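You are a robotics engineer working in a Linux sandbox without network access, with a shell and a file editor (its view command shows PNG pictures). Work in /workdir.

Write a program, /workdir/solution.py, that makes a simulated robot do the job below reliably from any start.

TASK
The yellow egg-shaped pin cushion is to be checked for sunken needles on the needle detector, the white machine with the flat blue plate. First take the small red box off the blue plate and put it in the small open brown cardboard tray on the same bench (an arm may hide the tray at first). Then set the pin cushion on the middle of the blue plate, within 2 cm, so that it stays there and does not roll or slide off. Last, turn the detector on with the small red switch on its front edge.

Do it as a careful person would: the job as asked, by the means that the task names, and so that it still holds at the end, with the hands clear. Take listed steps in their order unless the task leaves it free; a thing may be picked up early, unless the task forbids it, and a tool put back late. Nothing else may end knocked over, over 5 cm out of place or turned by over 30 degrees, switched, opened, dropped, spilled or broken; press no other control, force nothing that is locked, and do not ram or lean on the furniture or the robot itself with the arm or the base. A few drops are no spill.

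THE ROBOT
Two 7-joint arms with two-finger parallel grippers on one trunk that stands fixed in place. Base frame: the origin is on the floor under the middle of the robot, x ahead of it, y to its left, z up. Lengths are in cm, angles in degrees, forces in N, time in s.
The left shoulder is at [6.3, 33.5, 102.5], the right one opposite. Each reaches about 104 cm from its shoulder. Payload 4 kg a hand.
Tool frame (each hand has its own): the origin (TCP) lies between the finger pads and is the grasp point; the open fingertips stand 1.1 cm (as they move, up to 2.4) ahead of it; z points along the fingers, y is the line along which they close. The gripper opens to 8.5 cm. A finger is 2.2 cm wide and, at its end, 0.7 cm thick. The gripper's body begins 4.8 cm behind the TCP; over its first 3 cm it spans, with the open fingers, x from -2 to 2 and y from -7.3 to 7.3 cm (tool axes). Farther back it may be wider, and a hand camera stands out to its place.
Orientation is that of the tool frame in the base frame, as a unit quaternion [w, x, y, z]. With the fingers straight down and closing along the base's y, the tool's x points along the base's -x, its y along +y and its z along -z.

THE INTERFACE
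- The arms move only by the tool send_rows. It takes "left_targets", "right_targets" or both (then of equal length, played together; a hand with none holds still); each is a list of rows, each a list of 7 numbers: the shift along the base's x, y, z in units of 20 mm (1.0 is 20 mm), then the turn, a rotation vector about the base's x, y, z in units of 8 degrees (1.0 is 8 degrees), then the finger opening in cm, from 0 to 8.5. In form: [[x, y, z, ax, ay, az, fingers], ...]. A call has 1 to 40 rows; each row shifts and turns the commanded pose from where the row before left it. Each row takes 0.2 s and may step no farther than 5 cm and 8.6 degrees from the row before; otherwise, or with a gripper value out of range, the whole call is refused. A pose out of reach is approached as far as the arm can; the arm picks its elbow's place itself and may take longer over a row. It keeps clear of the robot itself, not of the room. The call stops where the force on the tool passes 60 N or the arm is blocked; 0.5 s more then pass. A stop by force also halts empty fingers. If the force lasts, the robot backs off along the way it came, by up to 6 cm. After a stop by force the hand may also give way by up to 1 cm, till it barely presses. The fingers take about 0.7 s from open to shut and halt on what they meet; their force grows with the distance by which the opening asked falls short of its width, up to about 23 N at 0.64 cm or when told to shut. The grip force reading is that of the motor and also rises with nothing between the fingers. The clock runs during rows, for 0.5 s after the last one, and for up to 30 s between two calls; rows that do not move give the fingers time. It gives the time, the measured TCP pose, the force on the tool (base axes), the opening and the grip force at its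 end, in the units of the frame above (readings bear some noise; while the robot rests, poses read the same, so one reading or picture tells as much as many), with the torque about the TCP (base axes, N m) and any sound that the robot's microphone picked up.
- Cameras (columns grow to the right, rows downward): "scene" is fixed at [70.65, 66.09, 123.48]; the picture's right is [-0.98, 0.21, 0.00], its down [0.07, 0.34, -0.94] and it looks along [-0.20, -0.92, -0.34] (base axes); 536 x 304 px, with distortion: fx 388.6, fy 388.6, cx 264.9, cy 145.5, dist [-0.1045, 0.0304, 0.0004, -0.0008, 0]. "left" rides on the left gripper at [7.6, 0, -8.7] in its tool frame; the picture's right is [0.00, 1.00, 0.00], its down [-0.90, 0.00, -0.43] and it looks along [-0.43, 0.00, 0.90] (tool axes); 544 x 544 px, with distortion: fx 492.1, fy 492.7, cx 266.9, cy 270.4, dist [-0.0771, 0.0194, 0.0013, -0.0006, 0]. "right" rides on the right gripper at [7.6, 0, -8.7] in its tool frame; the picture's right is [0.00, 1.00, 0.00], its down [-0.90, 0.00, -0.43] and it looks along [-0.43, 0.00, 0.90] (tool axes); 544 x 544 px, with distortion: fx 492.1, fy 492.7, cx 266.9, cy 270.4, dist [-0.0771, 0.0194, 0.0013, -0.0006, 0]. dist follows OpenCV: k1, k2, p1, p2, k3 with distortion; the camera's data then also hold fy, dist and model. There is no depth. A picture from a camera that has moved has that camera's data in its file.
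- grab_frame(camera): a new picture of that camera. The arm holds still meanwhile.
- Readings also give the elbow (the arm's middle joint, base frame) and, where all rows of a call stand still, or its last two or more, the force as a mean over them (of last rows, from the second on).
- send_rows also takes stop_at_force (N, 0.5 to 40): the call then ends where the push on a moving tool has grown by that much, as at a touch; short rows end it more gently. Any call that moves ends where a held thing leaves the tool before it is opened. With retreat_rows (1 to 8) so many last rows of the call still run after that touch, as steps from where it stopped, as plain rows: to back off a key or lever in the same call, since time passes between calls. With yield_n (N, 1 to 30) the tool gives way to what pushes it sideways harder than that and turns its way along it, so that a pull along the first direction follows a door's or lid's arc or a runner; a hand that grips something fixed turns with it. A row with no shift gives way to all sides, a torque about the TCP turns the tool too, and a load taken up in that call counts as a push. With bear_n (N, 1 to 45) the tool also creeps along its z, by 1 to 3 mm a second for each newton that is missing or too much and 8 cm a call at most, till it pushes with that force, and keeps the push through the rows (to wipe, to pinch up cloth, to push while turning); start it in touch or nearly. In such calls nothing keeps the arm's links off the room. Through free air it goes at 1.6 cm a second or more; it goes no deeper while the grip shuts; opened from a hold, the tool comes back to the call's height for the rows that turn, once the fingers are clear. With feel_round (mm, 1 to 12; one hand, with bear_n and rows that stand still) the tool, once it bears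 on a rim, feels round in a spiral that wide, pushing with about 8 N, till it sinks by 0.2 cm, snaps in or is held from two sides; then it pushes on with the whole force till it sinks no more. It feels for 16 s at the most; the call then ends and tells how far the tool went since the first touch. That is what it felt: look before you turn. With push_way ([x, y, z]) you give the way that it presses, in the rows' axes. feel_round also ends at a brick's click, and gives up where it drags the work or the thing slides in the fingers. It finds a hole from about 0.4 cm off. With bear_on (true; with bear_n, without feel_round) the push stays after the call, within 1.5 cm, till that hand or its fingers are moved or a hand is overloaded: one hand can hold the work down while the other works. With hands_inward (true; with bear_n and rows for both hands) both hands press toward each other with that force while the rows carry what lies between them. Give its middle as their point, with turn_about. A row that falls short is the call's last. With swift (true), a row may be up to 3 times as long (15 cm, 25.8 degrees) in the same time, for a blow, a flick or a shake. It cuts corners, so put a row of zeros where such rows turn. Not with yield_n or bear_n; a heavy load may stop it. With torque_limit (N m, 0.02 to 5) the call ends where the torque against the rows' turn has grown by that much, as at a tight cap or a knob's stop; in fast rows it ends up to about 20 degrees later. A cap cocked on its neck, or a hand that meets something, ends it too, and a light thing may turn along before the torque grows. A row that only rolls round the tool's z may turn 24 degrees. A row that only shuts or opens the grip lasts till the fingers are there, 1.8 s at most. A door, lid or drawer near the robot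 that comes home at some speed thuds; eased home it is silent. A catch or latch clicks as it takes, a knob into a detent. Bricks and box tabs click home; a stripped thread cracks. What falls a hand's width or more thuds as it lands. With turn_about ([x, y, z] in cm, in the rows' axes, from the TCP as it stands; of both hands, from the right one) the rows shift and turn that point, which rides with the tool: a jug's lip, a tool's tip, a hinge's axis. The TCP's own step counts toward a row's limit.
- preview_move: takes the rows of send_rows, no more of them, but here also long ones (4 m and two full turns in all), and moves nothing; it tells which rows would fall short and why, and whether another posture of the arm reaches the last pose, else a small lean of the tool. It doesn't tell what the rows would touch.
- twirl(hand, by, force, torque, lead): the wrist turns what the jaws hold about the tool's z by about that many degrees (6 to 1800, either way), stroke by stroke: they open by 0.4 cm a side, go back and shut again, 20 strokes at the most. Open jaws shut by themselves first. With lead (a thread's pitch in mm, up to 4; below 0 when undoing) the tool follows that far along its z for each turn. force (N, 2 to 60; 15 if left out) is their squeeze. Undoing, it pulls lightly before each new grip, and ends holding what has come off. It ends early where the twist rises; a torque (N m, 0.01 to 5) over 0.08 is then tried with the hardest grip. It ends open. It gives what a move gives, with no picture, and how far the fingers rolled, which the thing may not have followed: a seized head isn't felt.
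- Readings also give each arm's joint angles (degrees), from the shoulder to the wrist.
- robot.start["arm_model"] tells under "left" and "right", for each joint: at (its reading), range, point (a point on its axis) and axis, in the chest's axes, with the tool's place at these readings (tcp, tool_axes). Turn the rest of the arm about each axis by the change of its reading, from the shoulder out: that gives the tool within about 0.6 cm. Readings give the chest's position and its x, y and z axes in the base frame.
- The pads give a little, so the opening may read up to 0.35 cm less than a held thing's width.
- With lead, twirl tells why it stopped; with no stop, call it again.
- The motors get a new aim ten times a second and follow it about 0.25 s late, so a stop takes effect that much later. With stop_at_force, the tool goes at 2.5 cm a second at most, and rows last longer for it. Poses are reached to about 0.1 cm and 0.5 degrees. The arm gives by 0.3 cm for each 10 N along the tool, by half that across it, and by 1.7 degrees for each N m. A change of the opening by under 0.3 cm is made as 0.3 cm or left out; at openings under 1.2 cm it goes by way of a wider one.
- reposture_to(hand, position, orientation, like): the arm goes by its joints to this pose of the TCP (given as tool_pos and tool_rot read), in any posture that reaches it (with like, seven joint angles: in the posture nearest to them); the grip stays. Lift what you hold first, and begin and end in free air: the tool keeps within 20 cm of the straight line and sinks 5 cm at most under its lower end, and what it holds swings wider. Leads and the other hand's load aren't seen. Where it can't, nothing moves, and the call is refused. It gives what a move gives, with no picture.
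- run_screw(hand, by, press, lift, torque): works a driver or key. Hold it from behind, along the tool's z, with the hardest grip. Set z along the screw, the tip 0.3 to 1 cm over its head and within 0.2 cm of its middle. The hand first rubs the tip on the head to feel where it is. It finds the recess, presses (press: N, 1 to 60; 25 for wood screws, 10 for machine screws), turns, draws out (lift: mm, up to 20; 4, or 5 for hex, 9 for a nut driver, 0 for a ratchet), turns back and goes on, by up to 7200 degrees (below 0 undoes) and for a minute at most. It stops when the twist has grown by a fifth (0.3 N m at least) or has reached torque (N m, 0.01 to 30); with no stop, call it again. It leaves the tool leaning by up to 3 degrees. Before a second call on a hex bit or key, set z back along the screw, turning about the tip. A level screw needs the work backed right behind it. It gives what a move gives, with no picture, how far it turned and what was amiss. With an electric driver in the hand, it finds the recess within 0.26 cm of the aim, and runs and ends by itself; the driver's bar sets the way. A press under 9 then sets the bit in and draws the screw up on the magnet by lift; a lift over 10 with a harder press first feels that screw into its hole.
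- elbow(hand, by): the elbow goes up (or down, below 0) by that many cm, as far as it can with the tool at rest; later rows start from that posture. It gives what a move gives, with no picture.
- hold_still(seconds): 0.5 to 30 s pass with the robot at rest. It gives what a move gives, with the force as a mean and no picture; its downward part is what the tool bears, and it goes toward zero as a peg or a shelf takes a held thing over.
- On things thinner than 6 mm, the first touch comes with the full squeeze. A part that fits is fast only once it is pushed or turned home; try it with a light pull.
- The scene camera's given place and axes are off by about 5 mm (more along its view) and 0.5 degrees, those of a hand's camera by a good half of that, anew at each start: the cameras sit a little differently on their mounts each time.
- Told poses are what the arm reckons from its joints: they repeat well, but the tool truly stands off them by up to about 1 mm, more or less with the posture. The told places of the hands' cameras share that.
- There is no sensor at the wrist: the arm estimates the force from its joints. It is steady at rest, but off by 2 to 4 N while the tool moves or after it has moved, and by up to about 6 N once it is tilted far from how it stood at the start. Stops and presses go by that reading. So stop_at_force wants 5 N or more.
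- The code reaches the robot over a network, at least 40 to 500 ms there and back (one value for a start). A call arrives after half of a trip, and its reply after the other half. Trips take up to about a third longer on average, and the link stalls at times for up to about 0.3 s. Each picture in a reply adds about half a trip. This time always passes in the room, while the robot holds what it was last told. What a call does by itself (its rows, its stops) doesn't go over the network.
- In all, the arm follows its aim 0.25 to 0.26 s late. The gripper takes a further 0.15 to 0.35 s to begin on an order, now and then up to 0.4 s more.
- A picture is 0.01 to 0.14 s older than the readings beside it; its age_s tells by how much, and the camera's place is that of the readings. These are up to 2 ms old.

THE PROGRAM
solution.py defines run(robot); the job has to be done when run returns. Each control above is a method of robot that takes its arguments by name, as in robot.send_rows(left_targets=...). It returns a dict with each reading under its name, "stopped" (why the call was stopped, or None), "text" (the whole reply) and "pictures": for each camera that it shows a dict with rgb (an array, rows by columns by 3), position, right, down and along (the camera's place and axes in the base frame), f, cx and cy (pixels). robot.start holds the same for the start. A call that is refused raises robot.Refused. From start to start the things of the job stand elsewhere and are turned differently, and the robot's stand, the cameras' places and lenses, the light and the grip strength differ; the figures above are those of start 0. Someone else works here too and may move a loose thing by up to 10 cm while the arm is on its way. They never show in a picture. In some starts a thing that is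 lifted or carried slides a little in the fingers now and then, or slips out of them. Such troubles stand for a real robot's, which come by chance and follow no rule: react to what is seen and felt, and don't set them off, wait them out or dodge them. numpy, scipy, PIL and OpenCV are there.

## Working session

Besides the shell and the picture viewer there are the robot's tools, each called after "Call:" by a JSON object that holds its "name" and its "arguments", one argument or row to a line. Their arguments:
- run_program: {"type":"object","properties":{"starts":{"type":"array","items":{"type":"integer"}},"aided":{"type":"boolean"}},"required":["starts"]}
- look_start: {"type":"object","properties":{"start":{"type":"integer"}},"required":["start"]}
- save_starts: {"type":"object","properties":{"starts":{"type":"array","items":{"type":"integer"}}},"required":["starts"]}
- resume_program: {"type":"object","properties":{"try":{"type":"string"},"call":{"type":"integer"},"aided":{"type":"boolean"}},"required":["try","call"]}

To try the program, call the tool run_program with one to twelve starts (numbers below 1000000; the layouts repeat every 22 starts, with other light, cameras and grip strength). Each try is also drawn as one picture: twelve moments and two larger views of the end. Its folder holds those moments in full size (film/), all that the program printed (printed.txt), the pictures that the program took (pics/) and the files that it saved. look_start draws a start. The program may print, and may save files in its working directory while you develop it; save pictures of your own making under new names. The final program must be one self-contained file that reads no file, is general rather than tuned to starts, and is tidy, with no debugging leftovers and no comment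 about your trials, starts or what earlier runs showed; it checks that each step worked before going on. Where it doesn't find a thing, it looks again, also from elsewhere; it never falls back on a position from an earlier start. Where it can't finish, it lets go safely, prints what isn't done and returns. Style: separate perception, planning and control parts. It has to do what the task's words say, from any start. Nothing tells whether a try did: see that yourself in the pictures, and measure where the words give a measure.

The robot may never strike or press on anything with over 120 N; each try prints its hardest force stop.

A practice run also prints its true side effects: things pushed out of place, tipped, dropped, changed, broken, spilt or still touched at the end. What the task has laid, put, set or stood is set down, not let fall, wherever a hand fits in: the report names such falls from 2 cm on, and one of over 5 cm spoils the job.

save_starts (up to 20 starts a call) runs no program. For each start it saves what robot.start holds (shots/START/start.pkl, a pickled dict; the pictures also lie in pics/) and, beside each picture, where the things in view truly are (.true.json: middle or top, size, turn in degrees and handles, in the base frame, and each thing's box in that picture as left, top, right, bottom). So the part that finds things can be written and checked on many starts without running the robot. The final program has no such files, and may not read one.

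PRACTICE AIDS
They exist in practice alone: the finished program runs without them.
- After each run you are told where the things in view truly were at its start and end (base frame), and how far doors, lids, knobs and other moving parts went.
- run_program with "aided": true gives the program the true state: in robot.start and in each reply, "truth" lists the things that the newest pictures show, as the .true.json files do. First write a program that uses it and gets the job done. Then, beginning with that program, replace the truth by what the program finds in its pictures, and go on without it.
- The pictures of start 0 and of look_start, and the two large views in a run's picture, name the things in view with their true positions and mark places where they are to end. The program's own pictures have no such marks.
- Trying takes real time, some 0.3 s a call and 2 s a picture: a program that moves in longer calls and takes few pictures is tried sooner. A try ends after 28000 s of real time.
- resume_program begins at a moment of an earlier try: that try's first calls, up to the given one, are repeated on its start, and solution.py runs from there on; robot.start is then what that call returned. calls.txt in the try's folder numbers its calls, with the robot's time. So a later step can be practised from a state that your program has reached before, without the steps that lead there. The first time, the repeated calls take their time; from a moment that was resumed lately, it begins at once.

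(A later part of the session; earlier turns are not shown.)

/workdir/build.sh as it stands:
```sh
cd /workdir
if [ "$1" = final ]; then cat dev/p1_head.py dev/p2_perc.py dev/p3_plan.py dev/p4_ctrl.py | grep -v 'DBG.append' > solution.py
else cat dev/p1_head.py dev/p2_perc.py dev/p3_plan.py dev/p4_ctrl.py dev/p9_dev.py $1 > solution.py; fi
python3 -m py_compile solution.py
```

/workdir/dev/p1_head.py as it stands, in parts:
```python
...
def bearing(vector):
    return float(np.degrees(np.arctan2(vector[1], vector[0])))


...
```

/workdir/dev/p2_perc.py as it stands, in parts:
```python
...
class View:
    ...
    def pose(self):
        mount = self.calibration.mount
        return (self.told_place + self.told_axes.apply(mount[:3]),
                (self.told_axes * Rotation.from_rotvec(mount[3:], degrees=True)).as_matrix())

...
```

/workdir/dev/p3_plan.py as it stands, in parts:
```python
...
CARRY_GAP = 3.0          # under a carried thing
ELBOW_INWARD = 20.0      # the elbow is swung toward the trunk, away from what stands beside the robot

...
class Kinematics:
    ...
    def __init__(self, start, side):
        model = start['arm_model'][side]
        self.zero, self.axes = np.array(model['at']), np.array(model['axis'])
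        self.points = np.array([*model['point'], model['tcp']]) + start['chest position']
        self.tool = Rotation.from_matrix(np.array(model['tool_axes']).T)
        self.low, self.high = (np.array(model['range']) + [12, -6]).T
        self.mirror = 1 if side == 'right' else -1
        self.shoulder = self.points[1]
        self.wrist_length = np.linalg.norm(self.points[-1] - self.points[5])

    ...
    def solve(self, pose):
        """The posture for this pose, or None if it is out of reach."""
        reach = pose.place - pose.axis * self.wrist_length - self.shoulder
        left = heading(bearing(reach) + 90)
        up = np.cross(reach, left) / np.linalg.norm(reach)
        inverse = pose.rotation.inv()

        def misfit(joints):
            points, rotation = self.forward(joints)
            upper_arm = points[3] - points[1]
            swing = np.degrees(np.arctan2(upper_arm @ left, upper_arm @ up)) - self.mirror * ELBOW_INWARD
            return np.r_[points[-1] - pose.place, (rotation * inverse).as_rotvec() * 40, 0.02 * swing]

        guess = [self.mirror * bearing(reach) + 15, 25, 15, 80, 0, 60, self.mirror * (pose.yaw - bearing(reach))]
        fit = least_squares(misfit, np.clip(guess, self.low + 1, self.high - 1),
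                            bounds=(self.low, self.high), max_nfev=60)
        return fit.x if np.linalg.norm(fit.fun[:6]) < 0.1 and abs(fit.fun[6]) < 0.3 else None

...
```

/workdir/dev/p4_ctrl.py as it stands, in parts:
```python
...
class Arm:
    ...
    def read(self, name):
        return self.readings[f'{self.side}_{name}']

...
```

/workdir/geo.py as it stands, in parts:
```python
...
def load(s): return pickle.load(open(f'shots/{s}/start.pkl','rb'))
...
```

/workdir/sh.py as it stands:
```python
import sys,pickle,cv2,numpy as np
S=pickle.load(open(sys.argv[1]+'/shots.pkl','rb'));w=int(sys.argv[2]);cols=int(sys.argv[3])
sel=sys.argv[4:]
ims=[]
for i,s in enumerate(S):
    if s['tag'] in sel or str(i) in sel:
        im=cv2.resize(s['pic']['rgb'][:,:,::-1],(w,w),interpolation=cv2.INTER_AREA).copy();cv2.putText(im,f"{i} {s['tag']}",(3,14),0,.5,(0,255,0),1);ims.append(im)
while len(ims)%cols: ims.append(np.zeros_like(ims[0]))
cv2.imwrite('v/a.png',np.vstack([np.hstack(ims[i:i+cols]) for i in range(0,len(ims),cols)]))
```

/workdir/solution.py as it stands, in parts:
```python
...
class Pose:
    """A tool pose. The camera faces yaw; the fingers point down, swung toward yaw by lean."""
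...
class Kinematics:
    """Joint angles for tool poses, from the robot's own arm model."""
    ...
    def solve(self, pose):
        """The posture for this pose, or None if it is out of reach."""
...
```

```bash
cd /workdir && ls runs shots && cat pl.sh && cat dev/t_find.py && cat > dev/t_park.py <<'E'
import pickle,sys
sys.path.insert(0,'/workdir')
from solution import *
for n in range(12):
    st=pickle.load(open(f'shots/{n}/start.pkl','rb'))
    L=Kinematics(st,'left');R=Kinematics(st,'right')
    print(n,'L',st['left_tool_pos'],st['left_joint angles'],'R',st['right_tool_pos'],st['right_joint angles'])
    if n==0:
        print(L.shoulder,R.shoulder,L.low,L.high,R.low,R.high)
        for sh in ([26,-5,10],[32,-5,14],[34,0,10],[36,4,10],[30,0,4]):
            print(sh,L.solve(Pose(L.shoulder+sh,0.,0.)))
        for shift, yaw in (([42, 0, 12], -5), ([42, 18, 12], 15), ([44, -4, 12], -25), ([38, 34, 12], 35)):
            print(shift,R.solve(Pose(R.shoulder+shift,yaw,45.)))
E
python3 dev/t_park.py
```

```text
runs:
002_start1
003_start0
004_start0
005_start10
005_start8

shots:
0
1
10
11
2
3
4
5
6
7
8
9
grep -v -E "^(chest|ol's|right_|left_|right joints|stops so|hardest|.*joints allow)" $1/printed.txt | sed -E "s/ J \[[^]]*\]//; s/ \[\]$//; s/STOP None//; s/needle detector power //; s/, None//g; s/  +/ /g"
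exec(open('dev/t_cal.py').read().split("if __name__")[0])
for run in sys.argv[1:]:
    S,cal,V,B=setup(run)
    for i,s in enumerate(S):
        if s['tag'] in ('arc','sh','sdown','sclosed','sopen','s1','s2','bclosed','blift','tset','cclosed','clift','ccarry','cset'): continue
        v=mk(s,cal); out=f"{i} {s['tag']:6s}"
        held=s['tag'] in('tcarry','thigh')
        t=th(s,'bits tray'); near=None
        if held:
            v.hide(s['pos']+Rotation.from_quat(s['rot']).apply(CUBE*[6,7,5]+[0,0,1]))
            near=Block(np.array(t['centre'])+[.5,-.5,0],t['yaw']+1,TRAY_SIZE)
        t0=time.time()
        for n,f,per in (('bits tray',lambda:find_tray(v,B,near),180),('hook box',lambda:find_box(v,B),180),('pin cushion',lambda:find_cushion(v,B),180)):
            r=f(); t=th(s,n)
            if n=='bits tray':
                if r: B.tray=r
                out+=' %.2f'%DBG[-1]
            if r is None: out+=' | --'; continue
            if t is None: out+=f' | ?{r.centre}'; continue
            out+=f" | {n[:1]} {r.centre-t['centre']} {wrap(r.yaw-t['yaw']-90*(n=='pin cushion'),180):.0f}"+(f" w{r.size[1]:.1f}" if n!='bits tray' else '')
        w=find_winder(v,B)
        print(out,'W' if w else '',(w.centre[:2].round(),np.round(w.size[:2])) if w and s['tag'] in('t1','t2','c1') else '')
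0 L [37.53, -2.45, 104.13] [33.0, 25.3, -24.2, 77.3, 10.3, 79.6, 123.1] R [25.04, -38.5, 113.45] [-81.7, -23.1, -36.3, 102.4, -13.5, 96.4, -133.8]
[  6.29  33.45 102.46] [  5.47 -33.08 102.46] [-163. -114. -163.   14. -163. -105. -163.] [169. 120. 169. 139. 169. 111. 169.] [-163. -114. -163.   14. -163. -105. -163.] [169. 120. 169. 139. 169. 111. 169.]
[26, -5, 10] [-63.28 -12.2  -56.3   96.74 -10.12  90.09   7.57]
[32, -5, 14] [ 89.83  10.64  99.24  84.6  -10.57  97.     8.27]
[34, 0, 10] [ 70.99  11.82  88.51  89.63 -11.81  90.05  17.47]
[36, 4, 10] [ 51.26  13.04  74.76  86.07 -12.56  90.43  23.02]
[30, 0, 4] None
[42, 0, 12] [-43.55 -18.54 -32.12 116.63 -21.7   35.38  16.51]
[42, 18, 12] [-34.28 -14.78 -48.74 112.13 -16.35  33.15   6.98]
[44, -4, 12] [-55.15 -14.4  -50.93 111.56   9.71  36.1  -29.85]
[38, 34, 12] [-48.11 -12.42 -78.99 105.45 -21.88  32.84  12.99]
1 L [37.4, -3.97, 110.39] [50.6, 23.9, 1.9, 65.4, -0.8, 90.7, 131.1] R [39.3, -55.3, 111.68] [-11.9, 12.2, 28.9, 80.8, -6.0, 88.5, -139.6]
2 L [37.38, -4.06, 105.34] [51.2, 24.4, 2.7, 73.8, -1.2, 81.7, 131.4] R [41.76, -52.77, 113.81] [-6.2, 13.5, 31.1, 75.6, -7.0, 92.8, -143.8]
3 L [37.46, -3.0, 103.33] [34.3, 25.9, -22.9, 77.6, 10.0, 78.5, 122.9] R [43.22, -45.44, 105.86] [21.2, 14.8, 51.9, 92.2, -11.8, 78.8, -148.0]
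4 L [37.34, -4.5, 100.8] [48.4, 26.3, -2.4, 79.3, 1.1, 74.4, 129.1] R [25.47, -38.29, 109.7] [-82.1, -23.3, -38.8, 108.9, -14.4, 89.6, -134.3]
5 L [54.18, -3.95, 107.04] [33.7, 45.8, -12.8, 33.8, 9.3, 101.0, 139.1] R [40.07, -48.2, 111.23] [8.5, 8.6, 39.5, 86.6, -5.6, 86.7, -148.9]
6 L [45.34, -7.55, 108.54] [44.7, 36.8, -2.4, 47.2, 1.3, 95.9, 133.5] R [40.25, -41.56, 111.09] [52.7, 13.9, 85.1, 90.6, -13.9, 88.1, -147.4]
7 L [45.07, -8.84, 105.0] [43.8, 38.1, -7.0, 51.6, 4.4, 90.5, 130.7] R [40.15, -44.09, 113.79] [25.3, 7.0, 50.8, 84.4, -5.4, 91.1, -154.8]
8 L [37.59, -0.25, 104.35] [31.6, 22.8, -22.2, 80.2, 8.5, 78.8, 126.1] R [42.84, -45.8, 111.68] [29.3, 15.9, 66.1, 83.4, -14.5, 90.0, -144.1]
9 L [37.65, -0.29, 112.53] [46.2, 20.2, -0.2, 67.1, 0.1, 92.7, 133.6] R [39.13, -53.55, 107.28] [-3.0, 11.9, 36.3, 90.1, -7.1, 80.4, -140.0]
10 L [16.85, 32.87, 98.33] [0.0, -28.7, 0.0, 137.5, 0.0, 68.8, 0.0] R [16.86, -32.87, 98.32] [0.0, -28.6, 0.0, 137.5, 0.0, 68.8, 0.0]
11 L [54.03, -5.51, 106.79] [38.9, 47.1, 1.0, 30.7, -0.8, 102.2, 141.7] R [39.36, -48.81, 113.79] [-0.1, 7.5, 30.3, 82.3, -3.8, 91.2, -150.0]
```

```bash
cd /workdir && python3 - <<'E'
import re
p='dev/p3_plan.py';s=open(p).read()
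s=s.replace("""        self.mirror = 1 if side == 'right' else -1
""","""        self.mirror = 1 if side == 'right' else -1
        self.inward = ELBOW_INWARD[side]
""")
s=s.replace("- self.mirror * ELBOW_INWARD","- self.mirror * self.inward")
s=s.replace("ELBOW_INWARD = 20.0      # the elbow is swung toward the trunk, away from what stands beside the robot","ELBOW_INWARD = {'right': 20.0, 'left': 0.0}    # keeps the working elbow off what stands beside the robot")
s=s.replace("guess = [self.mirror * bearing(reach) + 15, 25, 15, 80, 0, 60, self.mirror * (pose.yaw - bearing(reach))]","guess = [self.mirror * bearing(reach) + self.inward, 25, self.inward, 80, 0, 60,\n                 self.mirror * (pose.yaw - bearing(reach))]")
open(p,'w').write(s)
E
bash build.sh; python3 dev/t_park.py | head -12; python3 - <<'E'
import pickle
st=pickle.load(open('/workdir/shots/0/start.pkl','rb'))
print(st['arm_model']['left']['axis'],st['arm_model']['right']['axis'])
E
```

```text
0 L [37.53, -2.45, 104.13] [33.0, 25.3, -24.2, 77.3, 10.3, 79.6, 123.1] R [25.04, -38.5, 113.45] [-81.7, -23.1, -36.3, 102.4, -13.5, 96.4, -133.8]
[  6.29  33.45 102.46] [  5.47 -33.08 102.46] [-163. -114. -163.   14. -163. -105. -163.] [169. 120. 169. 139. 169. 111. 169.] [-163. -114. -163.   14. -163. -105. -163.] [169. 120. 169. 139. 169. 111. 169.]
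[26, -5, 10] [10.9  -6.51  1.18 98.07  0.14 88.44 -9.73]
[32, -5, 14] [ 8.83  1.75  1.1  82.97 -0.03 95.29 -7.73]
[34, 0, 10] [-0.02  3.88  1.05 87.99 -0.07 88.13  1.07]
[36, 4, 10] [-6.35  6.98  1.   84.5  -0.12 88.52  7.35]
[30, 0, 4] [-23.89   0.19 -22.68 102.93   0.08  76.9    1.19]
[42, 0, 12] [-43.55 -18.54 -32.12 116.63 -21.7   35.38  16.51]
[42, 18, 12] [-34.28 -14.78 -48.74 112.13 -16.35  33.15   6.98]
[44, -4, 12] [-55.15 -14.4  -50.93 111.56   9.71  36.1  -29.85]
[38, 34, 12] [-48.11 -12.42 -78.99 105.45 -21.88  32.84  12.99]
1 L [37.4, -3.97, 110.39] [50.6, 23.9, 1.9, 65.4, -0.8, 90.7, 131.1] R [39.3, -55.3, 111.68] [-11.9, 12.2, 28.9, 80.8, -6.0, 88.5, -139.6]
[[0.0, 0.0, -1.0], [0.5439, 0.8391, 0.0], [0.3588, -0.2326, 0.904], [0.8073, 0.5634, -0.1755], [0.536, -0.8245, -0.1811], [0.8385, 0.545, 0.0004], [0.0001, 0.0007, -1.0]] [[0.0, 0.0, 1.0], [0.9895, 0.1444, 0.0], [0.0567, -0.3883, -0.9198], [0.7185, 0.6555, -0.2325], [-0.6892, 0.7159, -0.1118], [0.7205, 0.6935, -0.0009], [0.0004, 0.0009, 1.0]]
```

Call:
{"name": "run_program", "arguments": {
  "starts": [0,8],
  "aided": true
}}

```text
start 0: the program ran to its end; ended at 207 s after 70 calls; force stops 0; side effects: none; picture: runs/006_start0/film.png
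truly, at the start (base frame, cm): hook box middle [73.5, -40.0, 84.1], turned -90.0 degrees; bits tray top [56.3, -0.6, 78.5], turned -170.0 degrees; pin cushion middle [61.9, -15.9, 80.7], turned 5.0 degrees; needle detector plate top [73.5, -40.0, 83.0], turned -90.0 degrees; needle detector power switch middle [54.9, -50.0, 80.1], turned to -0.0 degrees (shut 0.0, open 50.0); bits tray middle [56.3, -0.6, 80.5], turned -170.0 degrees; jacket on a hanger middle [22.7, -72.1, 109.1], turned -92.0 degrees; empty spool middle [56.0, 13.0, 79.2], turned -90.0 degrees; jacket on a hanger middle [14.6, -72.2, 109.1], turned -89.0 degrees; skirt on a hanger middle [8.6, -72.1, 112.9], turned -90.0 degrees; shirt button middle [54.3, 20.8, 78.5], turned -43.0 degrees; work ticket middle [51.5, -28.0, 78.1], its own corners [[49.5, -24.2, 78.0], [48.5, -31.1, 78.0], [53.5, -31.8, 78.0], [54.5, -24.9, 78.0]], 100% lying open; blazer button middle [57.7, 20.8, 78.5], turned -60.0 degrees; skirt on a hanger middle [2.7, -72.0, 112.9], turned -88.0 degrees; button dish middle [56.0, 24.0, 78.6], turned -90.0 degrees; ribbon winder zero key middle [70.7, -11.0, 81.0], slid to -0.0 (shut 0.0, open 0.4)
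truly, at the end (base frame, cm): hook box middle [56.2, -0.6, 79.4], turned -168.0 degrees; bits tray top [56.3, -0.6, 78.5], turned -170.0 degrees; pin cushion middle [73.0, -40.0, 85.7], turned -96.0 degrees; needle detector plate top [73.5, -40.0, 83.0], turned -90.0 degrees; needle detector power switch middle [54.9, -50.0, 81.5], turned to 49.8 degrees (shut 0.0, open 50.0); needle detector middle [78.5, -40.0, 84.2], turned -90.0 degrees; sixth row fourth notion drawer middle [98.7, -33.7, 117.0], slid to 0.0 (shut 0.0, open 12.8); sixth row fifth notion drawer middle [98.7, -47.5, 117.0], slid to 0.0 (shut 0.0, open 12.8); fifth row fourth notion drawer middle [98.7, -33.7, 126.3], slid to 0.0 (shut 0.0, open 12.8); fifth row fifth notion drawer middle [98.7, -47.5, 126.3], slid to 0.0 (shut 0.0, open 12.8); work ticket middle [51.5, -28.0, 78.1], its own corners [[49.5, -24.2, 78.0], [48.5, -31.1, 78.0], [53.5, -31.8, 78.0], [54.5, -24.9, 78.0]], 100% lying open; sixth row third notion drawer middle [98.7, -19.9, 117.0], slid to 0.0 (shut 0.0, open 12.8); sixth row sixth notion drawer middle [98.7, -61.3, 117.0], slid to 0.0 (shut 0.0, open 12.8); take-up turntable middle [78.5, -11.0, 83.9], turned to 0.0 degrees (shut 0.0, open 360.0); ribbon winder zero key middle [70.7, -11.0, 81.0], slid to -0.0 (shut 0.0, open 0.4); fifth row third notion drawer middle [98.7, -19.9, 126.3], slid to 0.0 (shut 0.0, open 12.8)
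truly, parts that move: needle detector power switch turns from 0 (shut) to 50 (open) degrees: -0 at the start, -0 to 49.8 on the way, 49.8 at the end; ribbon winder zero key slides from 0 (shut) to 4 (open) mm: -0 at the start, -0 to -0 on the way, -0 at the end; take-up turntable turns from 0 (shut) to 360 (open) degrees: 0 at the start, 0 to 0 on the way, 0 at the end; sixth row fourth notion drawer slides from 0 (shut) to 128 (open) mm: 0 at the start, 0 to 0 on the way, 0 at the end; sixth row fifth notion drawer slides from 0 (shut) to 128 (open) mm: 0 at the start, 0 to 0 on the way, 0 at the end; sixth row third notion drawer slides from 0 (shut) to 128 (open) mm: 0 at the start, 0 to 0 on the way, 0 at the end; ribbon winder crank turns from 0 (shut) to 360 (open) degrees: 0 at the start, 0 to 0 on the way, 0 at the end; fifth row fourth notion drawer slides from 0 (shut) to 128 (open) mm: 0 at the start, 0 to 0 on the way, 0 at the end
7]-96.0/0 switch[54.9, -50.0, 80.1]-0.0/
Done: set the pin cushion on the middle of the plate.
50 repo 144.5 [48.75, -36.76, 93.64] F [-0.6, -3.6, -2.3] op 8.53 0.1 E [ 17. -15. 139.]  
51 PIC16 box[56.2, -0.6, 79.4]-168.0/0 cushion[73.0, -40.0, 85.7]-96.0/0 switch[54.9, -50.0, 80.1]-0.0/ tray[56.3, -0.6, 80.5]-170.0/0
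52 repo 155.2 [52.94, -44.88, 93.0] F [0.7, 0.4, -1.6] op 8.53 0.0 E [ 23. -29. 141.]  
53 PIC17 box[56.2, -0.6, 79.4]-168.0/0 cushion[73.0, -40.0, 85.7]-96.0/0 switch[54.9, -50.0, 80.1]-0.0/
    find_switch (array([ 54.57, -49.86,  79.89]), False) (np.float64(0.08720612852356527), np.float64(1.088562044873891))
54 send 157.7 [52.92, -44.79, 93.06] F [-0.2, -0.5, -2.7] op 3.16 0.1 E [ 23. -29. 141.]  
55 repo 160.1 [50.41, -49.87, 89.75] F [0.1, 0.0, -1.1] op 3.16 0.1 E [ 25. -31. 140.]  
56 send 164.5 [53.82, -49.87, 81.48] F [-0.2, -1.4, -0.3] op 3.16 0.0 E [ 33. -34. 135.]  
57 send 166.3 [53.85, -49.87, 81.49] F [0.0, -0.7, -0.4] op 1.4 18.1 E [ 33. -34. 135.]  
58 send 169.8 [54.96, -49.89, 83.21] F [1.1, 1.8, -2.9] op 1.4 18.0 E [ 43. -30. 122.]  
59 send 171.4 [54.94, -49.89, 83.22] F [1.2, 1.1, -2.3] op 3.16 0.1 E [ 43. -30. 122.]  ['heard: click']
60 send 172.8 [53.92, -49.84, 85.19] F [1.5, 0.3, -2.0] op 3.16 0.2 E [ 42. -30. 124.]  
61 send 175.0 [50.34, -49.83, 91.83] F [0.1, 0.3, -1.5] op 3.16 0.1 E [ 28. -28. 138.]  
62 send 177.2 [50.46, -49.89, 91.83] F [-0.7, 1.1, -2.3] op 8.49 0.0 E [ 28. -28. 138.]  
63 repo 188.4 [48.89, -41.77, 92.69] F [0.5, -3.0, -2.6] op 8.49 0.1 E [ 20. -17. 139.]  
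64 PIC18 box[56.2, -0.6, 79.4]-168.0/0 cushion[73.0, -40.0, 85.7]-96.0/0 switch[54.9, -50.0, 81.5]49.8/
65 repo 200.1 [52.97, -49.84, 92.03] F [-1.8, -0.5, -1.9] op 8.49 0.0 E [ 25. -32. 140.]  
66 PIC19 box[56.2, -0.6, 79.4]-168.0/0 cushion[73.0, -40.0, 85.7]-96.0/0 switch[54.9, -50.0, 81.5]49.8/
    find_switch (array([ 54.63, -49.86,  81.75]), True) (np.float64(0.21358956456685163), np.float64(0.9412061770750593))
Done: turn the detector on.
67 repo 203.2 [69.17, -39.74, 107.52] F [-1.0, -0.1, -1.6] op 8.49 0.0 E [ 26. -29. 139.]  
68 PIC20 box[56.2, -0.6, 79.4]-168.0/0 cushion[73.0, -40.0, 85.7]-96.0/0 switch[54.9, -50.0, 81.5]49.8/
    cushion B[ 72.83 -39.75  85.77] -5 [9.  7.  5.5] 
69 hold 206.4 [69.17, -39.75, 107.53] F [-0.7, 0.2, -1.7] op 8.49 0.0 E [ 26. -29. 139.]  
70 PIC21 box[56.2, -0.6, 79.4]-168.0/0 cushion[73.0, -40.0, 85.7]-96.0/0 switch[54.9, -50.0, 81.5]49.8/
Done: make sure that the pin cushion has stayed in place.

start 8: the program ran to its end; ended at 105 s after 53 calls; force stops 0; side effects: none; picture: runs/006_start8/film.png
truly, at the start (base frame, cm): hook box middle [78.5, -45.0, 84.1], turned -90.0 degrees; bits tray top [65.8, -6.6, 78.5], turned -95.0 degrees; pin cushion middle [68.2, -25.3, 80.7], turned -92.0 degrees; needle detector plate top [78.5, -45.0, 83.0], turned -90.0 degrees; needle detector power switch middle [59.9, -55.0, 80.1], turned to -0.0 degrees (shut 0.0, open 50.0); jacket on a hanger middle [27.6, -77.1, 109.1], turned -92.0 degrees; empty spool middle [61.0, 8.0, 79.2], turned -90.0 degrees; shirt button middle [59.3, 15.8, 78.5], turned -43.0 degrees; bits tray middle [65.8, -6.6, 80.5], turned -95.0 degrees; work ticket middle [56.5, -33.0, 78.1], its own corners [[54.5, -29.2, 78.0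], [53.5, -36.1, 78.0], [58.5, -36.8, 78.0], [59.5, -29.9, 78.0]], 100% lying open; jacket on a hanger middle [19.6, -77.2, 109.1], turned -89.0 degrees; blazer button middle [62.7, 15.8, 78.5], turned -60.0 degrees; button dish middle [61.0, 19.0, 78.6], turned -90.0 degrees; skirt on a hanger middle [13.6, -77.1, 112.9], turned -90.0 degrees
truly, at the end (base frame, cm): hook box middle [65.3, -9.0, 79.4], turned -94.0 degrees; bits tray top [65.8, -6.6, 78.5], turned -95.0 degrees; pin cushion middle [68.2, -25.3, 80.7], turned -92.0 degrees; needle detector plate top [78.5, -45.0, 83.0], turned -90.0 degrees; bits tray middle [65.8, -6.6, 80.5], turned -95.0 degrees; ribbon winder zero key middle [75.7, -16.0, 81.0], slid to -0.0 (shut 0.0, open 0.4); empty spool middle [61.0, 8.0, 79.2], turned -90.0 degrees; take-up turntable middle [83.5, -16.0, 83.9], turned to 0.0 degrees (shut 0.0, open 360.0); ribbon winder middle [83.5, -7.0, 82.7], turned -90.0 degrees; ribbon winder crank middle [86.8, -7.0, 90.5], turned to 0.0 degrees (shut 0.0, open 360.0); blazer button middle [62.7, 15.8, 78.5], turned -60.0 degrees; shirt button middle [59.3, 15.8, 78.5], turned -43.0 degrees; work ticket middle [56.5, -33.0, 78.1], its own corners [[54.5, -29.2, 78.0], [53.5, -36.1, 78.0], [58.5, -36.8, 78.0], [59.5, -29.9, 78.0]], 100% lying open; button dish middle [61.0, 19.0, 78.6], turned -90.0 degrees; needle detector middle [83.5, -45.0, 84.2], turned -90.0 degrees
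truly, parts that move: needle detector power switch turns from 0 (shut) to 50 (open) degrees: -0 at the start, -0 to -0 on the way, -0 at the end; ribbon winder zero key slides from 0 (shut) to 4 (open) mm: -0 at the start, -0 to -0 on the way, -0 at the end; take-up turntable turns from 0 (shut) to 360 (open) degrees: 0 at the start, 0 to 0 on the way, 0 at the end; sixth row fourth notion drawer slides from 0 (shut) to 128 (open) mm: 0 at the start, 0 to 0 on the way, 0 at the end; sixth row fifth notion drawer slides from 0 (shut) to 128 (open) mm: 0 at the start, 0 to 0 on the way, 0 at the end; sixth row third notion drawer slides from 0 (shut) to 128 (open) mm: 0 at the start, 0 to 0 on the way, 0 at the end; ribbon winder crank turns from 0 (shut) to 360 (open) degrees: 0 at the start, 0 to 0 on the way, 0 at the end; fifth row fourth notion drawer slides from 0 (shut) to 128 (open) mm: 0 at the start, 0 to 0 on the way, 0 at the end
_tray B[65.66 -9.39 80.7 ] 90 [17. 13.  5.] 1.0531263848145804
35 send 83.2 [65.33, -6.84, 89.55] F [-0.8, -0.4, -1.6] op 5.89 27.2 E [ 25. -10. 132.]  
36 send 84.3 [65.11, -9.24, 89.55] F [-1.6, 1.3, -1.2] op 5.89 27.0 E [ 26. -13. 134.]  
37 PIC14 box[65.8, -9.2, 87.9]-90.0/0 cushion[68.2, -25.3, 80.7]-92.0/0 tray[65.8, -6.6, 80.5]-95.0/0
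    find_tray B[65.46 -6.99 80.7 ] 90 [17. 13.  5.] 0.7947495083014171
38 send 85.4 [65.12, -9.27, 89.57] F [0.0, 0.5, -1.6] op 5.89 26.9 E [ 26. -13. 134.]  
39 send 86.5 [64.89, -6.83, 89.53] F [1.4, 0.9, -0.8] op 5.89 26.6 E [ 25. -12. 133.]  
40 PIC15 box[65.6, -6.8, 87.9]-90.0/0 cushion[68.2, -25.3, 80.7]-92.0/0 tray[65.8, -6.6, 80.5]-95.0/0
    find_tray B[65.31 -9.18 80.7 ] 86 [17. 13.  5.] 0.8659640053908031
41 send 87.6 [64.9, -6.85, 89.57] F [1.0, 1.0, -0.7] op 5.89 27.0 E [ 25. -12. 133.]  
42 send 88.6 [64.74, -9.0, 89.56] F [-0.5, 0.6, -0.5] op 5.89 26.8 E [ 25. -12. 133.]  
43 PIC16 box[65.4, -9.0, 87.9]-95.0/0 cushion[68.2, -25.3, 80.7]-92.0/0 tray[65.8, -6.6, 80.5]-95.0/0
    find_tray B[65.31 -6.98 80.7 ] 90 [17. 13.  5.] 0.7622706294059753
44 send 89.7 [64.76, -8.99, 89.56] F [-0.4, 0.2, -0.3] op 5.89 27.3 E [ 25. -12. 133.]  
45 send 90.8 [64.74, -6.82, 89.48] F [-0.3, 1.9, -0.6] op 5.89 27.3 E [ 25. -11. 133.]  
46 PIC17 box[65.4, -6.8, 87.9]-91.0/0 cushion[68.2, -25.3, 80.7]-92.0/0 tray[65.8, -6.6, 80.5]-95.0/0
    find_tray B[65.15 -9.17 80.7 ] 86 [17. 13.  5.] 0.8219120701154072
47 send 91.9 [64.74, -6.86, 89.55] F [0.1, 1.6, -0.7] op 5.89 27.4 E [ 25. -12. 133.]  
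48 send 92.9 [64.6, -8.99, 89.59] F [0.1, 2.2, -0.6] op 5.89 27.4 E [ 25. -12. 133.]  
49 PIC18 box[65.3, -9.0, 87.9]-94.0/0 cushion[68.2, -25.3, 80.7]-92.0/0 tray[65.8, -6.6, 80.5]-95.0/0
    find_tray B[65.15 -6.97 80.7 ] 90 [17. 13.  5.] 0.6310183505217235
Stopped: the way for the box is blocked. Not done: put the red box in the tray; set the pin cushion on the middle of the plate; turn the detector on; make sure that the pin cushion has stayed in place.
50 send 96.8 [64.64, -9.02, 82.51] F [-0.4, 2.4, 0.1] op 5.89 26.8 E [ 28. -10. 131.]  
51 send 100.1 [64.66, -8.96, 81.09] F [-0.3, 1.2, 2.9] op 5.89 27.1 E [ 28. -10. 130.] STOP stopped in row 13 (right hand): the force on the tool changed by as much as was asked; the commanded pose now lies on the row's li 
52 send 102.5 [64.66, -8.96, 81.08] F [0.1, 1.3, 2.3] op 8.51 0.0 E [ 28. -10. 130.]  
53 send 104.8 [64.63, -9.03, 91.09] F [1.0, 1.5, -0.4] op 8.51 0.2 E [ 25. -12. 134.]
```

View /workdir/runs/006_start0/film.png

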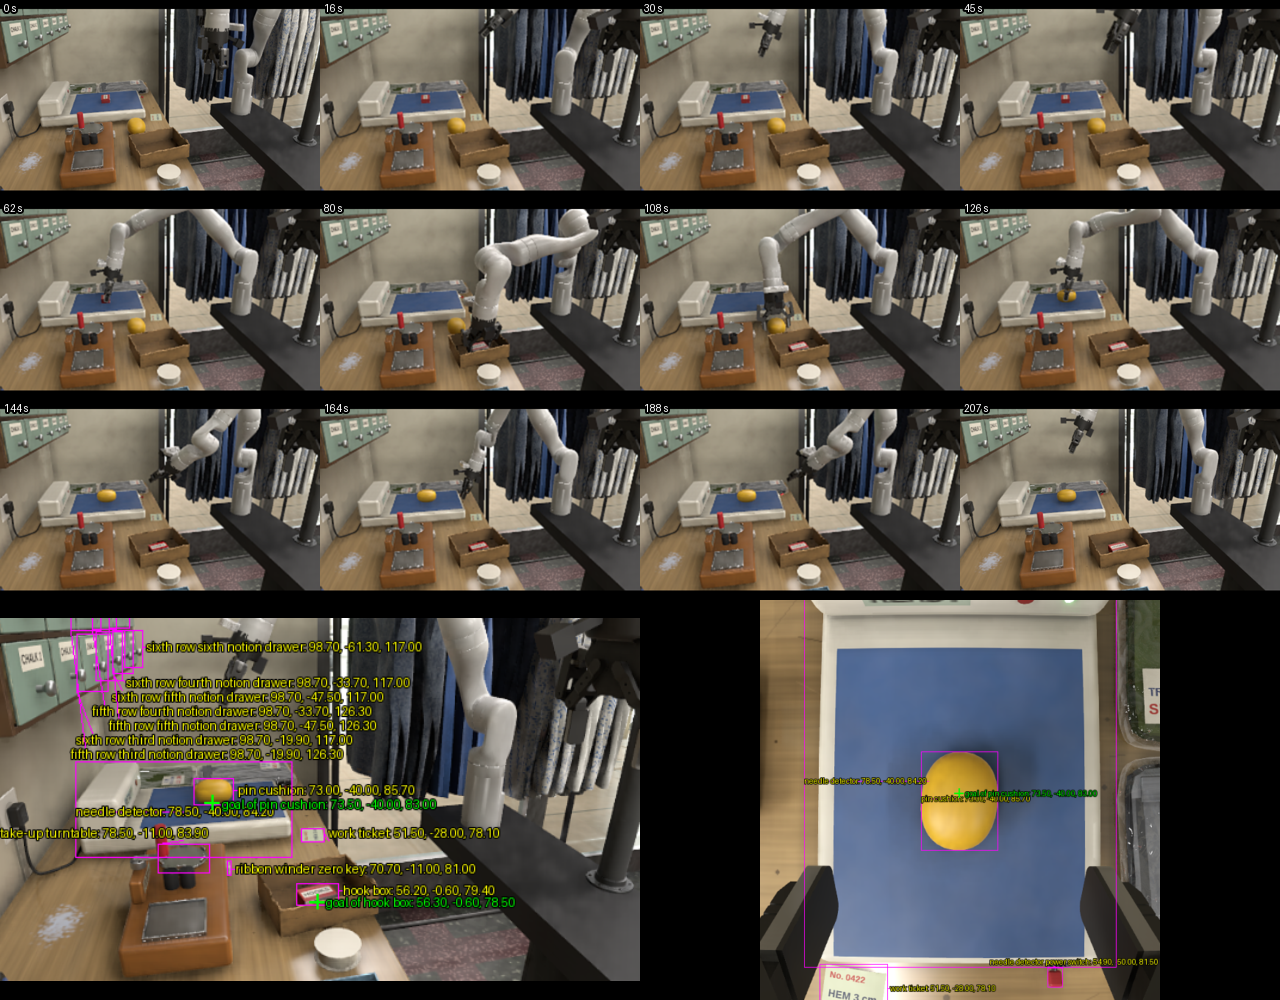

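```bash
cd /workdir && cut -c1-190 runs/006_start8/printed.txt | head -75; python3 sh.py runs/006_start8 400 3 4 5 12 13 14 15
```

```text
1 repo 7.6 [42.84, -45.8, 111.68] F [-0.9, -0.5, 0.4] op 8.51 0.1 E [ 17. -28. 143.]  
2 repo 16.6 [48.26, -33.46, 114.49] F [-0.3, 1.6, 1.0] op 8.51 0.1 E [ -3. -24. 142.]  
3 PIC0 box[78.5, -45.0, 84.1]-90.0/0 cushion[68.2, -25.3, 80.7]-92.0/0 switch[59.9, -55.0, 80.1]-0.0/
4 repo 22.8 [70.33, -40.45, 104.09] F [-1.3, 2.8, 1.0] op 8.51 0.0 E [ 36. -24. 131.]  
5 PIC1 box[78.5, -45.0, 84.1]-90.0/0 cushion[68.2, -25.3, 80.7]-92.0/0 switch[59.9, -55.0, 80.1]-0.0/
6 repo 29.4 [69.96, -45.08, 106.02] F [0.1, -0.3, 0.4] op 8.51 0.0 E [ 29. -32. 138.]  
7 PIC2 box[78.5, -45.0, 84.1]-90.0/0 cushion[68.2, -25.3, 80.7]-92.0/0 switch[59.9, -55.0, 80.1]-0.0/
8 repo 34.0 [69.59, -43.1, 102.21] F [0.7, 1.4, -2.5] op 8.51 0.1 E [ 39. -41. 128.]  
9 PIC3 box[78.5, -45.0, 84.1]-90.0/0 cushion[68.2, -25.3, 80.7]-92.0/0 switch[59.9, -55.0, 80.1]-0.0/
    calibrate B[ 77.95 -45.17  83.2 ] 0 [31. 25.  0.] 
    box B[ 78.51 -45.16  84.3 ] 91 [6.  4.  2.2] 
    cushion B[ 67.93 -25.37  80.95] 180 [9.  7.  5.5] 
    box B[ 78.42 -45.16  84.3 ] 91 [6.  4.  2.2] 
    box B[ 78.43 -45.18  84.3 ] 90 [6.  4.  2.2] 
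    box B[ 78.5  -45.24  84.3 ] 91 [6.  4.  2.2] 
Done: find the detector.
10 repo 42.6 [62.4, -15.22, 111.95] F [-0.4, 1.1, -0.6] op 8.51 0.0 E [ 17. -21. 141.]  
11 PIC4 box[78.5, -45.0, 84.1]-90.0/0 cushion[68.2, -25.3, 80.7]-92.0/0 tray[65.8, -6.6, 80.5]-95.0/0
    tray B[65.86 -6.9  80.7 ] 84 [17. 13.  5.] 0.9409329891204834
    cushion B[ 68.19 -25.38  80.95] 178 [9.  7.  5.5] 
12 repo 44.7 [62.14, -6.9, 102.44] F [0.6, 1.8, 0.6] op 8.51 0.1 E [ 19. -16. 138.]  
13 PIC5 box[78.5, -45.0, 84.1]-90.0/0 cushion[68.2, -25.3, 80.7]-92.0/0 tray[65.8, -6.6, 80.5]-95.0/0
    tray B[65.86 -6.99 80.7 ] 84 [17. 13.  5.] 0.8962179720401764
14 repo 48.4 [74.76, -45.31, 106.09] F [0.6, 1.7, 0.1] op 8.51 0.0 E [ 32. -34. 136.]  
15 PIC6 box[78.5, -45.0, 84.1]-90.0/0 cushion[68.2, -25.3, 80.7]-92.0/0 switch[59.9, -55.0, 80.1]-0.0/
    box B[ 78.47 -45.26  84.3 ] 91 [6.  4.  2.2] 
    plan_grasp G P[ 78.07 -45.26  85.71] 1 16 op 8.5 w 6.0 firm True 
16 repo 50.8 [78.04, -45.31, 95.66] F [0.2, 0.7, 0.9] op 8.51 0.2 E [ 40. -35. 128.]  
17 PIC7 box[78.5, -45.0, 84.1]-90.0/0 cushion[68.2, -25.3, 80.7]-92.0/0
    box B[ 78.51 -45.26  84.3 ] 90 [6.  4.  2.2] 
    plan_grasp G P[ 78.11 -45.27  85.71] 0 16 op 8.5 w 6.0 firm True 
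18 send 52.1 [78.13, -45.22, 95.67] F [-0.2, 1.4, 0.0] op 8.51 0.1 E [ 40. -35. 127.]  
19 send 56.8 [78.17, -45.2, 85.64] F [-1.1, 1.7, 0.5] op 8.51 0.0 E [ 42. -35. 125.]  
20 PIC8 box[86.0, -46.9, 84.1]-92.0/0 cushion[68.2, -25.3, 80.7]-92.0/0 tray[65.8, -6.6, 80.5]-95.0/0
    agreement 0.00 
The box is no longer between the fingers.
21 send 59.0 [78.16, -45.24, 95.79] F [0.7, 1.6, -0.9] op 8.51 0.1 E [ 40. -35. 127.]  
22 repo 60.8 [74.84, -45.3, 106.13] F [1.2, 1.1, -0.4] op 8.51 0.0 E [ 32. -34. 136.]  
23 PIC9 box[86.0, -46.9, 84.1]-92.0/0 cushion[68.2, -25.3, 80.7]-92.0/0 switch[59.9, -55.0, 80.1]-0.0/
    box B[ 85.96 -47.13  84.3 ] 89 [6.  4.  2.2] 
24 repo 63.6 [82.24, -47.15, 106.02] F [-1.0, -0.4, 0.0] op 8.51 0.2 E [ 39. -37. 128.]  
25 PIC10 box[86.0, -46.9, 84.1]-92.0/0 cushion[68.2, -25.3, 80.7]-92.0/0
    box B[ 86.   -47.17  84.3 ] 88 [6.  4.  2.2] 
    plan_grasp G P[ 85.35 -47.15  85.77] -2 24 op 8.5 w 6.0 firm True 
26 repo 65.8 [85.35, -47.22, 95.76] F [1.5, 1.1, 1.0] op 8.51 0.2 E [ 43. -38. 123.]  
27 PIC11 box[86.0, -46.9, 84.1]-92.0/0 cushion[68.2, -25.3, 80.7]-92.0/0
    box B[ 86.01 -47.19  84.3 ] 88 [6.  4.  2.2] 
    plan_grasp G P[ 85.36 -47.18  85.77] -2 24 op 8.5 w 6.0 firm True 
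28 send 67.0 [85.34, -47.09, 95.77] F [0.5, 0.8, 0.5] op 8.51 0.1 E [ 43. -38. 123.]  
29 send 71.8 [85.36, -47.11, 85.76] F [-0.9, 1.1, 1.7] op 8.51 0.0 E [ 44. -37. 121.]  
30 PIC12 box[86.0, -46.9, 84.1]-92.0/0 cushion[68.2, -25.3, 80.7]-92.0/0
    agreement 0.94 
31 send 74.6 [85.34, -47.11, 85.8] F [0.1, -0.8, -0.1] op 5.89 27.0 E [ 44. -37. 121.]  
32 send 76.3 [85.34, -47.13, 89.58] F [1.0, 0.3, -2.1] op 5.89 27.4 E [ 43. -37. 122.]  
33 send 82.1 [65.31, -6.83, 89.53] F [0.7, 0.1, -0.5] op 5.89 26.9 E [ 25. -10. 132.]  
34 PIC13 box[66.0, -6.8, 87.8]-96.0/0 cushion[68.2, -25.3, 80.7]-92.0/0 tray[65.8, -6.6, 80.5]-95.0/0
    find_tray B[65.66 -9.39 80.7 ] 90 [17. 13.  5.] 1.0531263848145804
35 send 83.2 [65.33, -6.84, 89.55] F [-0.8, -0.4, -1.6] op 5.89 27.2 E [ 25. -10. 132.]  
36 send 84.3 [65.11, -9.24, 89.55] F [-1.6, 1.3, -1.2] op 5.89 27.0 E [ 26. -13. 134.]  
37 PIC14 box[65.8, -9.2, 87.9]-90.0/0 cushion[68.2, -25.3, 80.7]-92.0/0 tray[65.8, -6.6, 80.5]-95.0/0
    find_tray B[65.46 -6.99 80.7 ] 90 [17. 13.  5.] 0.7947495083014171
38 send 85.4 [65.12, -9.27, 89.57] F [0.0, 0.5, -1.6] op 5.89 26.9 E [ 26. -13. 134.]  
39 send 86.5 [64.89, -6.83, 89.53] F [1.4, 0.9, -0.8] op 5.89 26.6 E [ 25. -12. 133.]  
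40 PIC15 box[65.6, -6.8, 87.9]-90.0/0 cushion[68.2, -25.3, 80.7]-92.0/0 tray[65.8, -6.6, 80.5]-95.0/0
    find_tray B[65.31 -9.18 80.7 ] 86 [17. 13.  5.] 0.8659640053908031
41 send 87.6 [64.9, -6.85, 89.57] F [1.0, 1.0, -0.7] op 5.89 27.0 E [ 25. -12. 133.]  
42 send 88.6 [64.74, -9.0, 89.56] F [-0.5, 0.6, -0.5] op 5.89 26.8 E [ 25. -12. 133.]  
43 PIC16 box[65.4, -9.0, 87.9]-95.0/0 cushion[68.2, -25.3, 80.7]-92.0/0 tray[65.8, -6.6, 80.5]-95.0/0
    find_tray B[65.31 -6.98 80.7 ] 90 [17. 13.  5.] 0.7622706294059753
44 send 89.7 [64.76, -8.99, 89.56] F [-0.4, 0.2, -0.3] op 5.89 27.3 E [ 25. -12. 133.]  
45 send 90.8 [64.74, -6.82, 89.48] F [-0.3, 1.9, -0.6] op 5.89 27.3 E [ 25. -11. 133.]  
46 PIC17 box[65.4, -6.8, 87.9]-91.0/0 cushion[68.2, -25.3, 80.7]-92.0/0 tray[65.8, -6.6, 80.5]-95.0/0
    find_tray B[65.15 -9.17 80.7 ] 86 [17. 13.  5.] 0.8219120701154072
47 send 91.9 [64.74, -6.86, 89.55] F [0.1, 1.6, -0.7] op 5.89 27.4 E [ 25. -12. 133.]  
48 send 92.9 [64.6, -8.99, 89.59] F [0.1, 2.2, -0.6] op 5.89 27.4 E [ 25. -12. 133.]  
```

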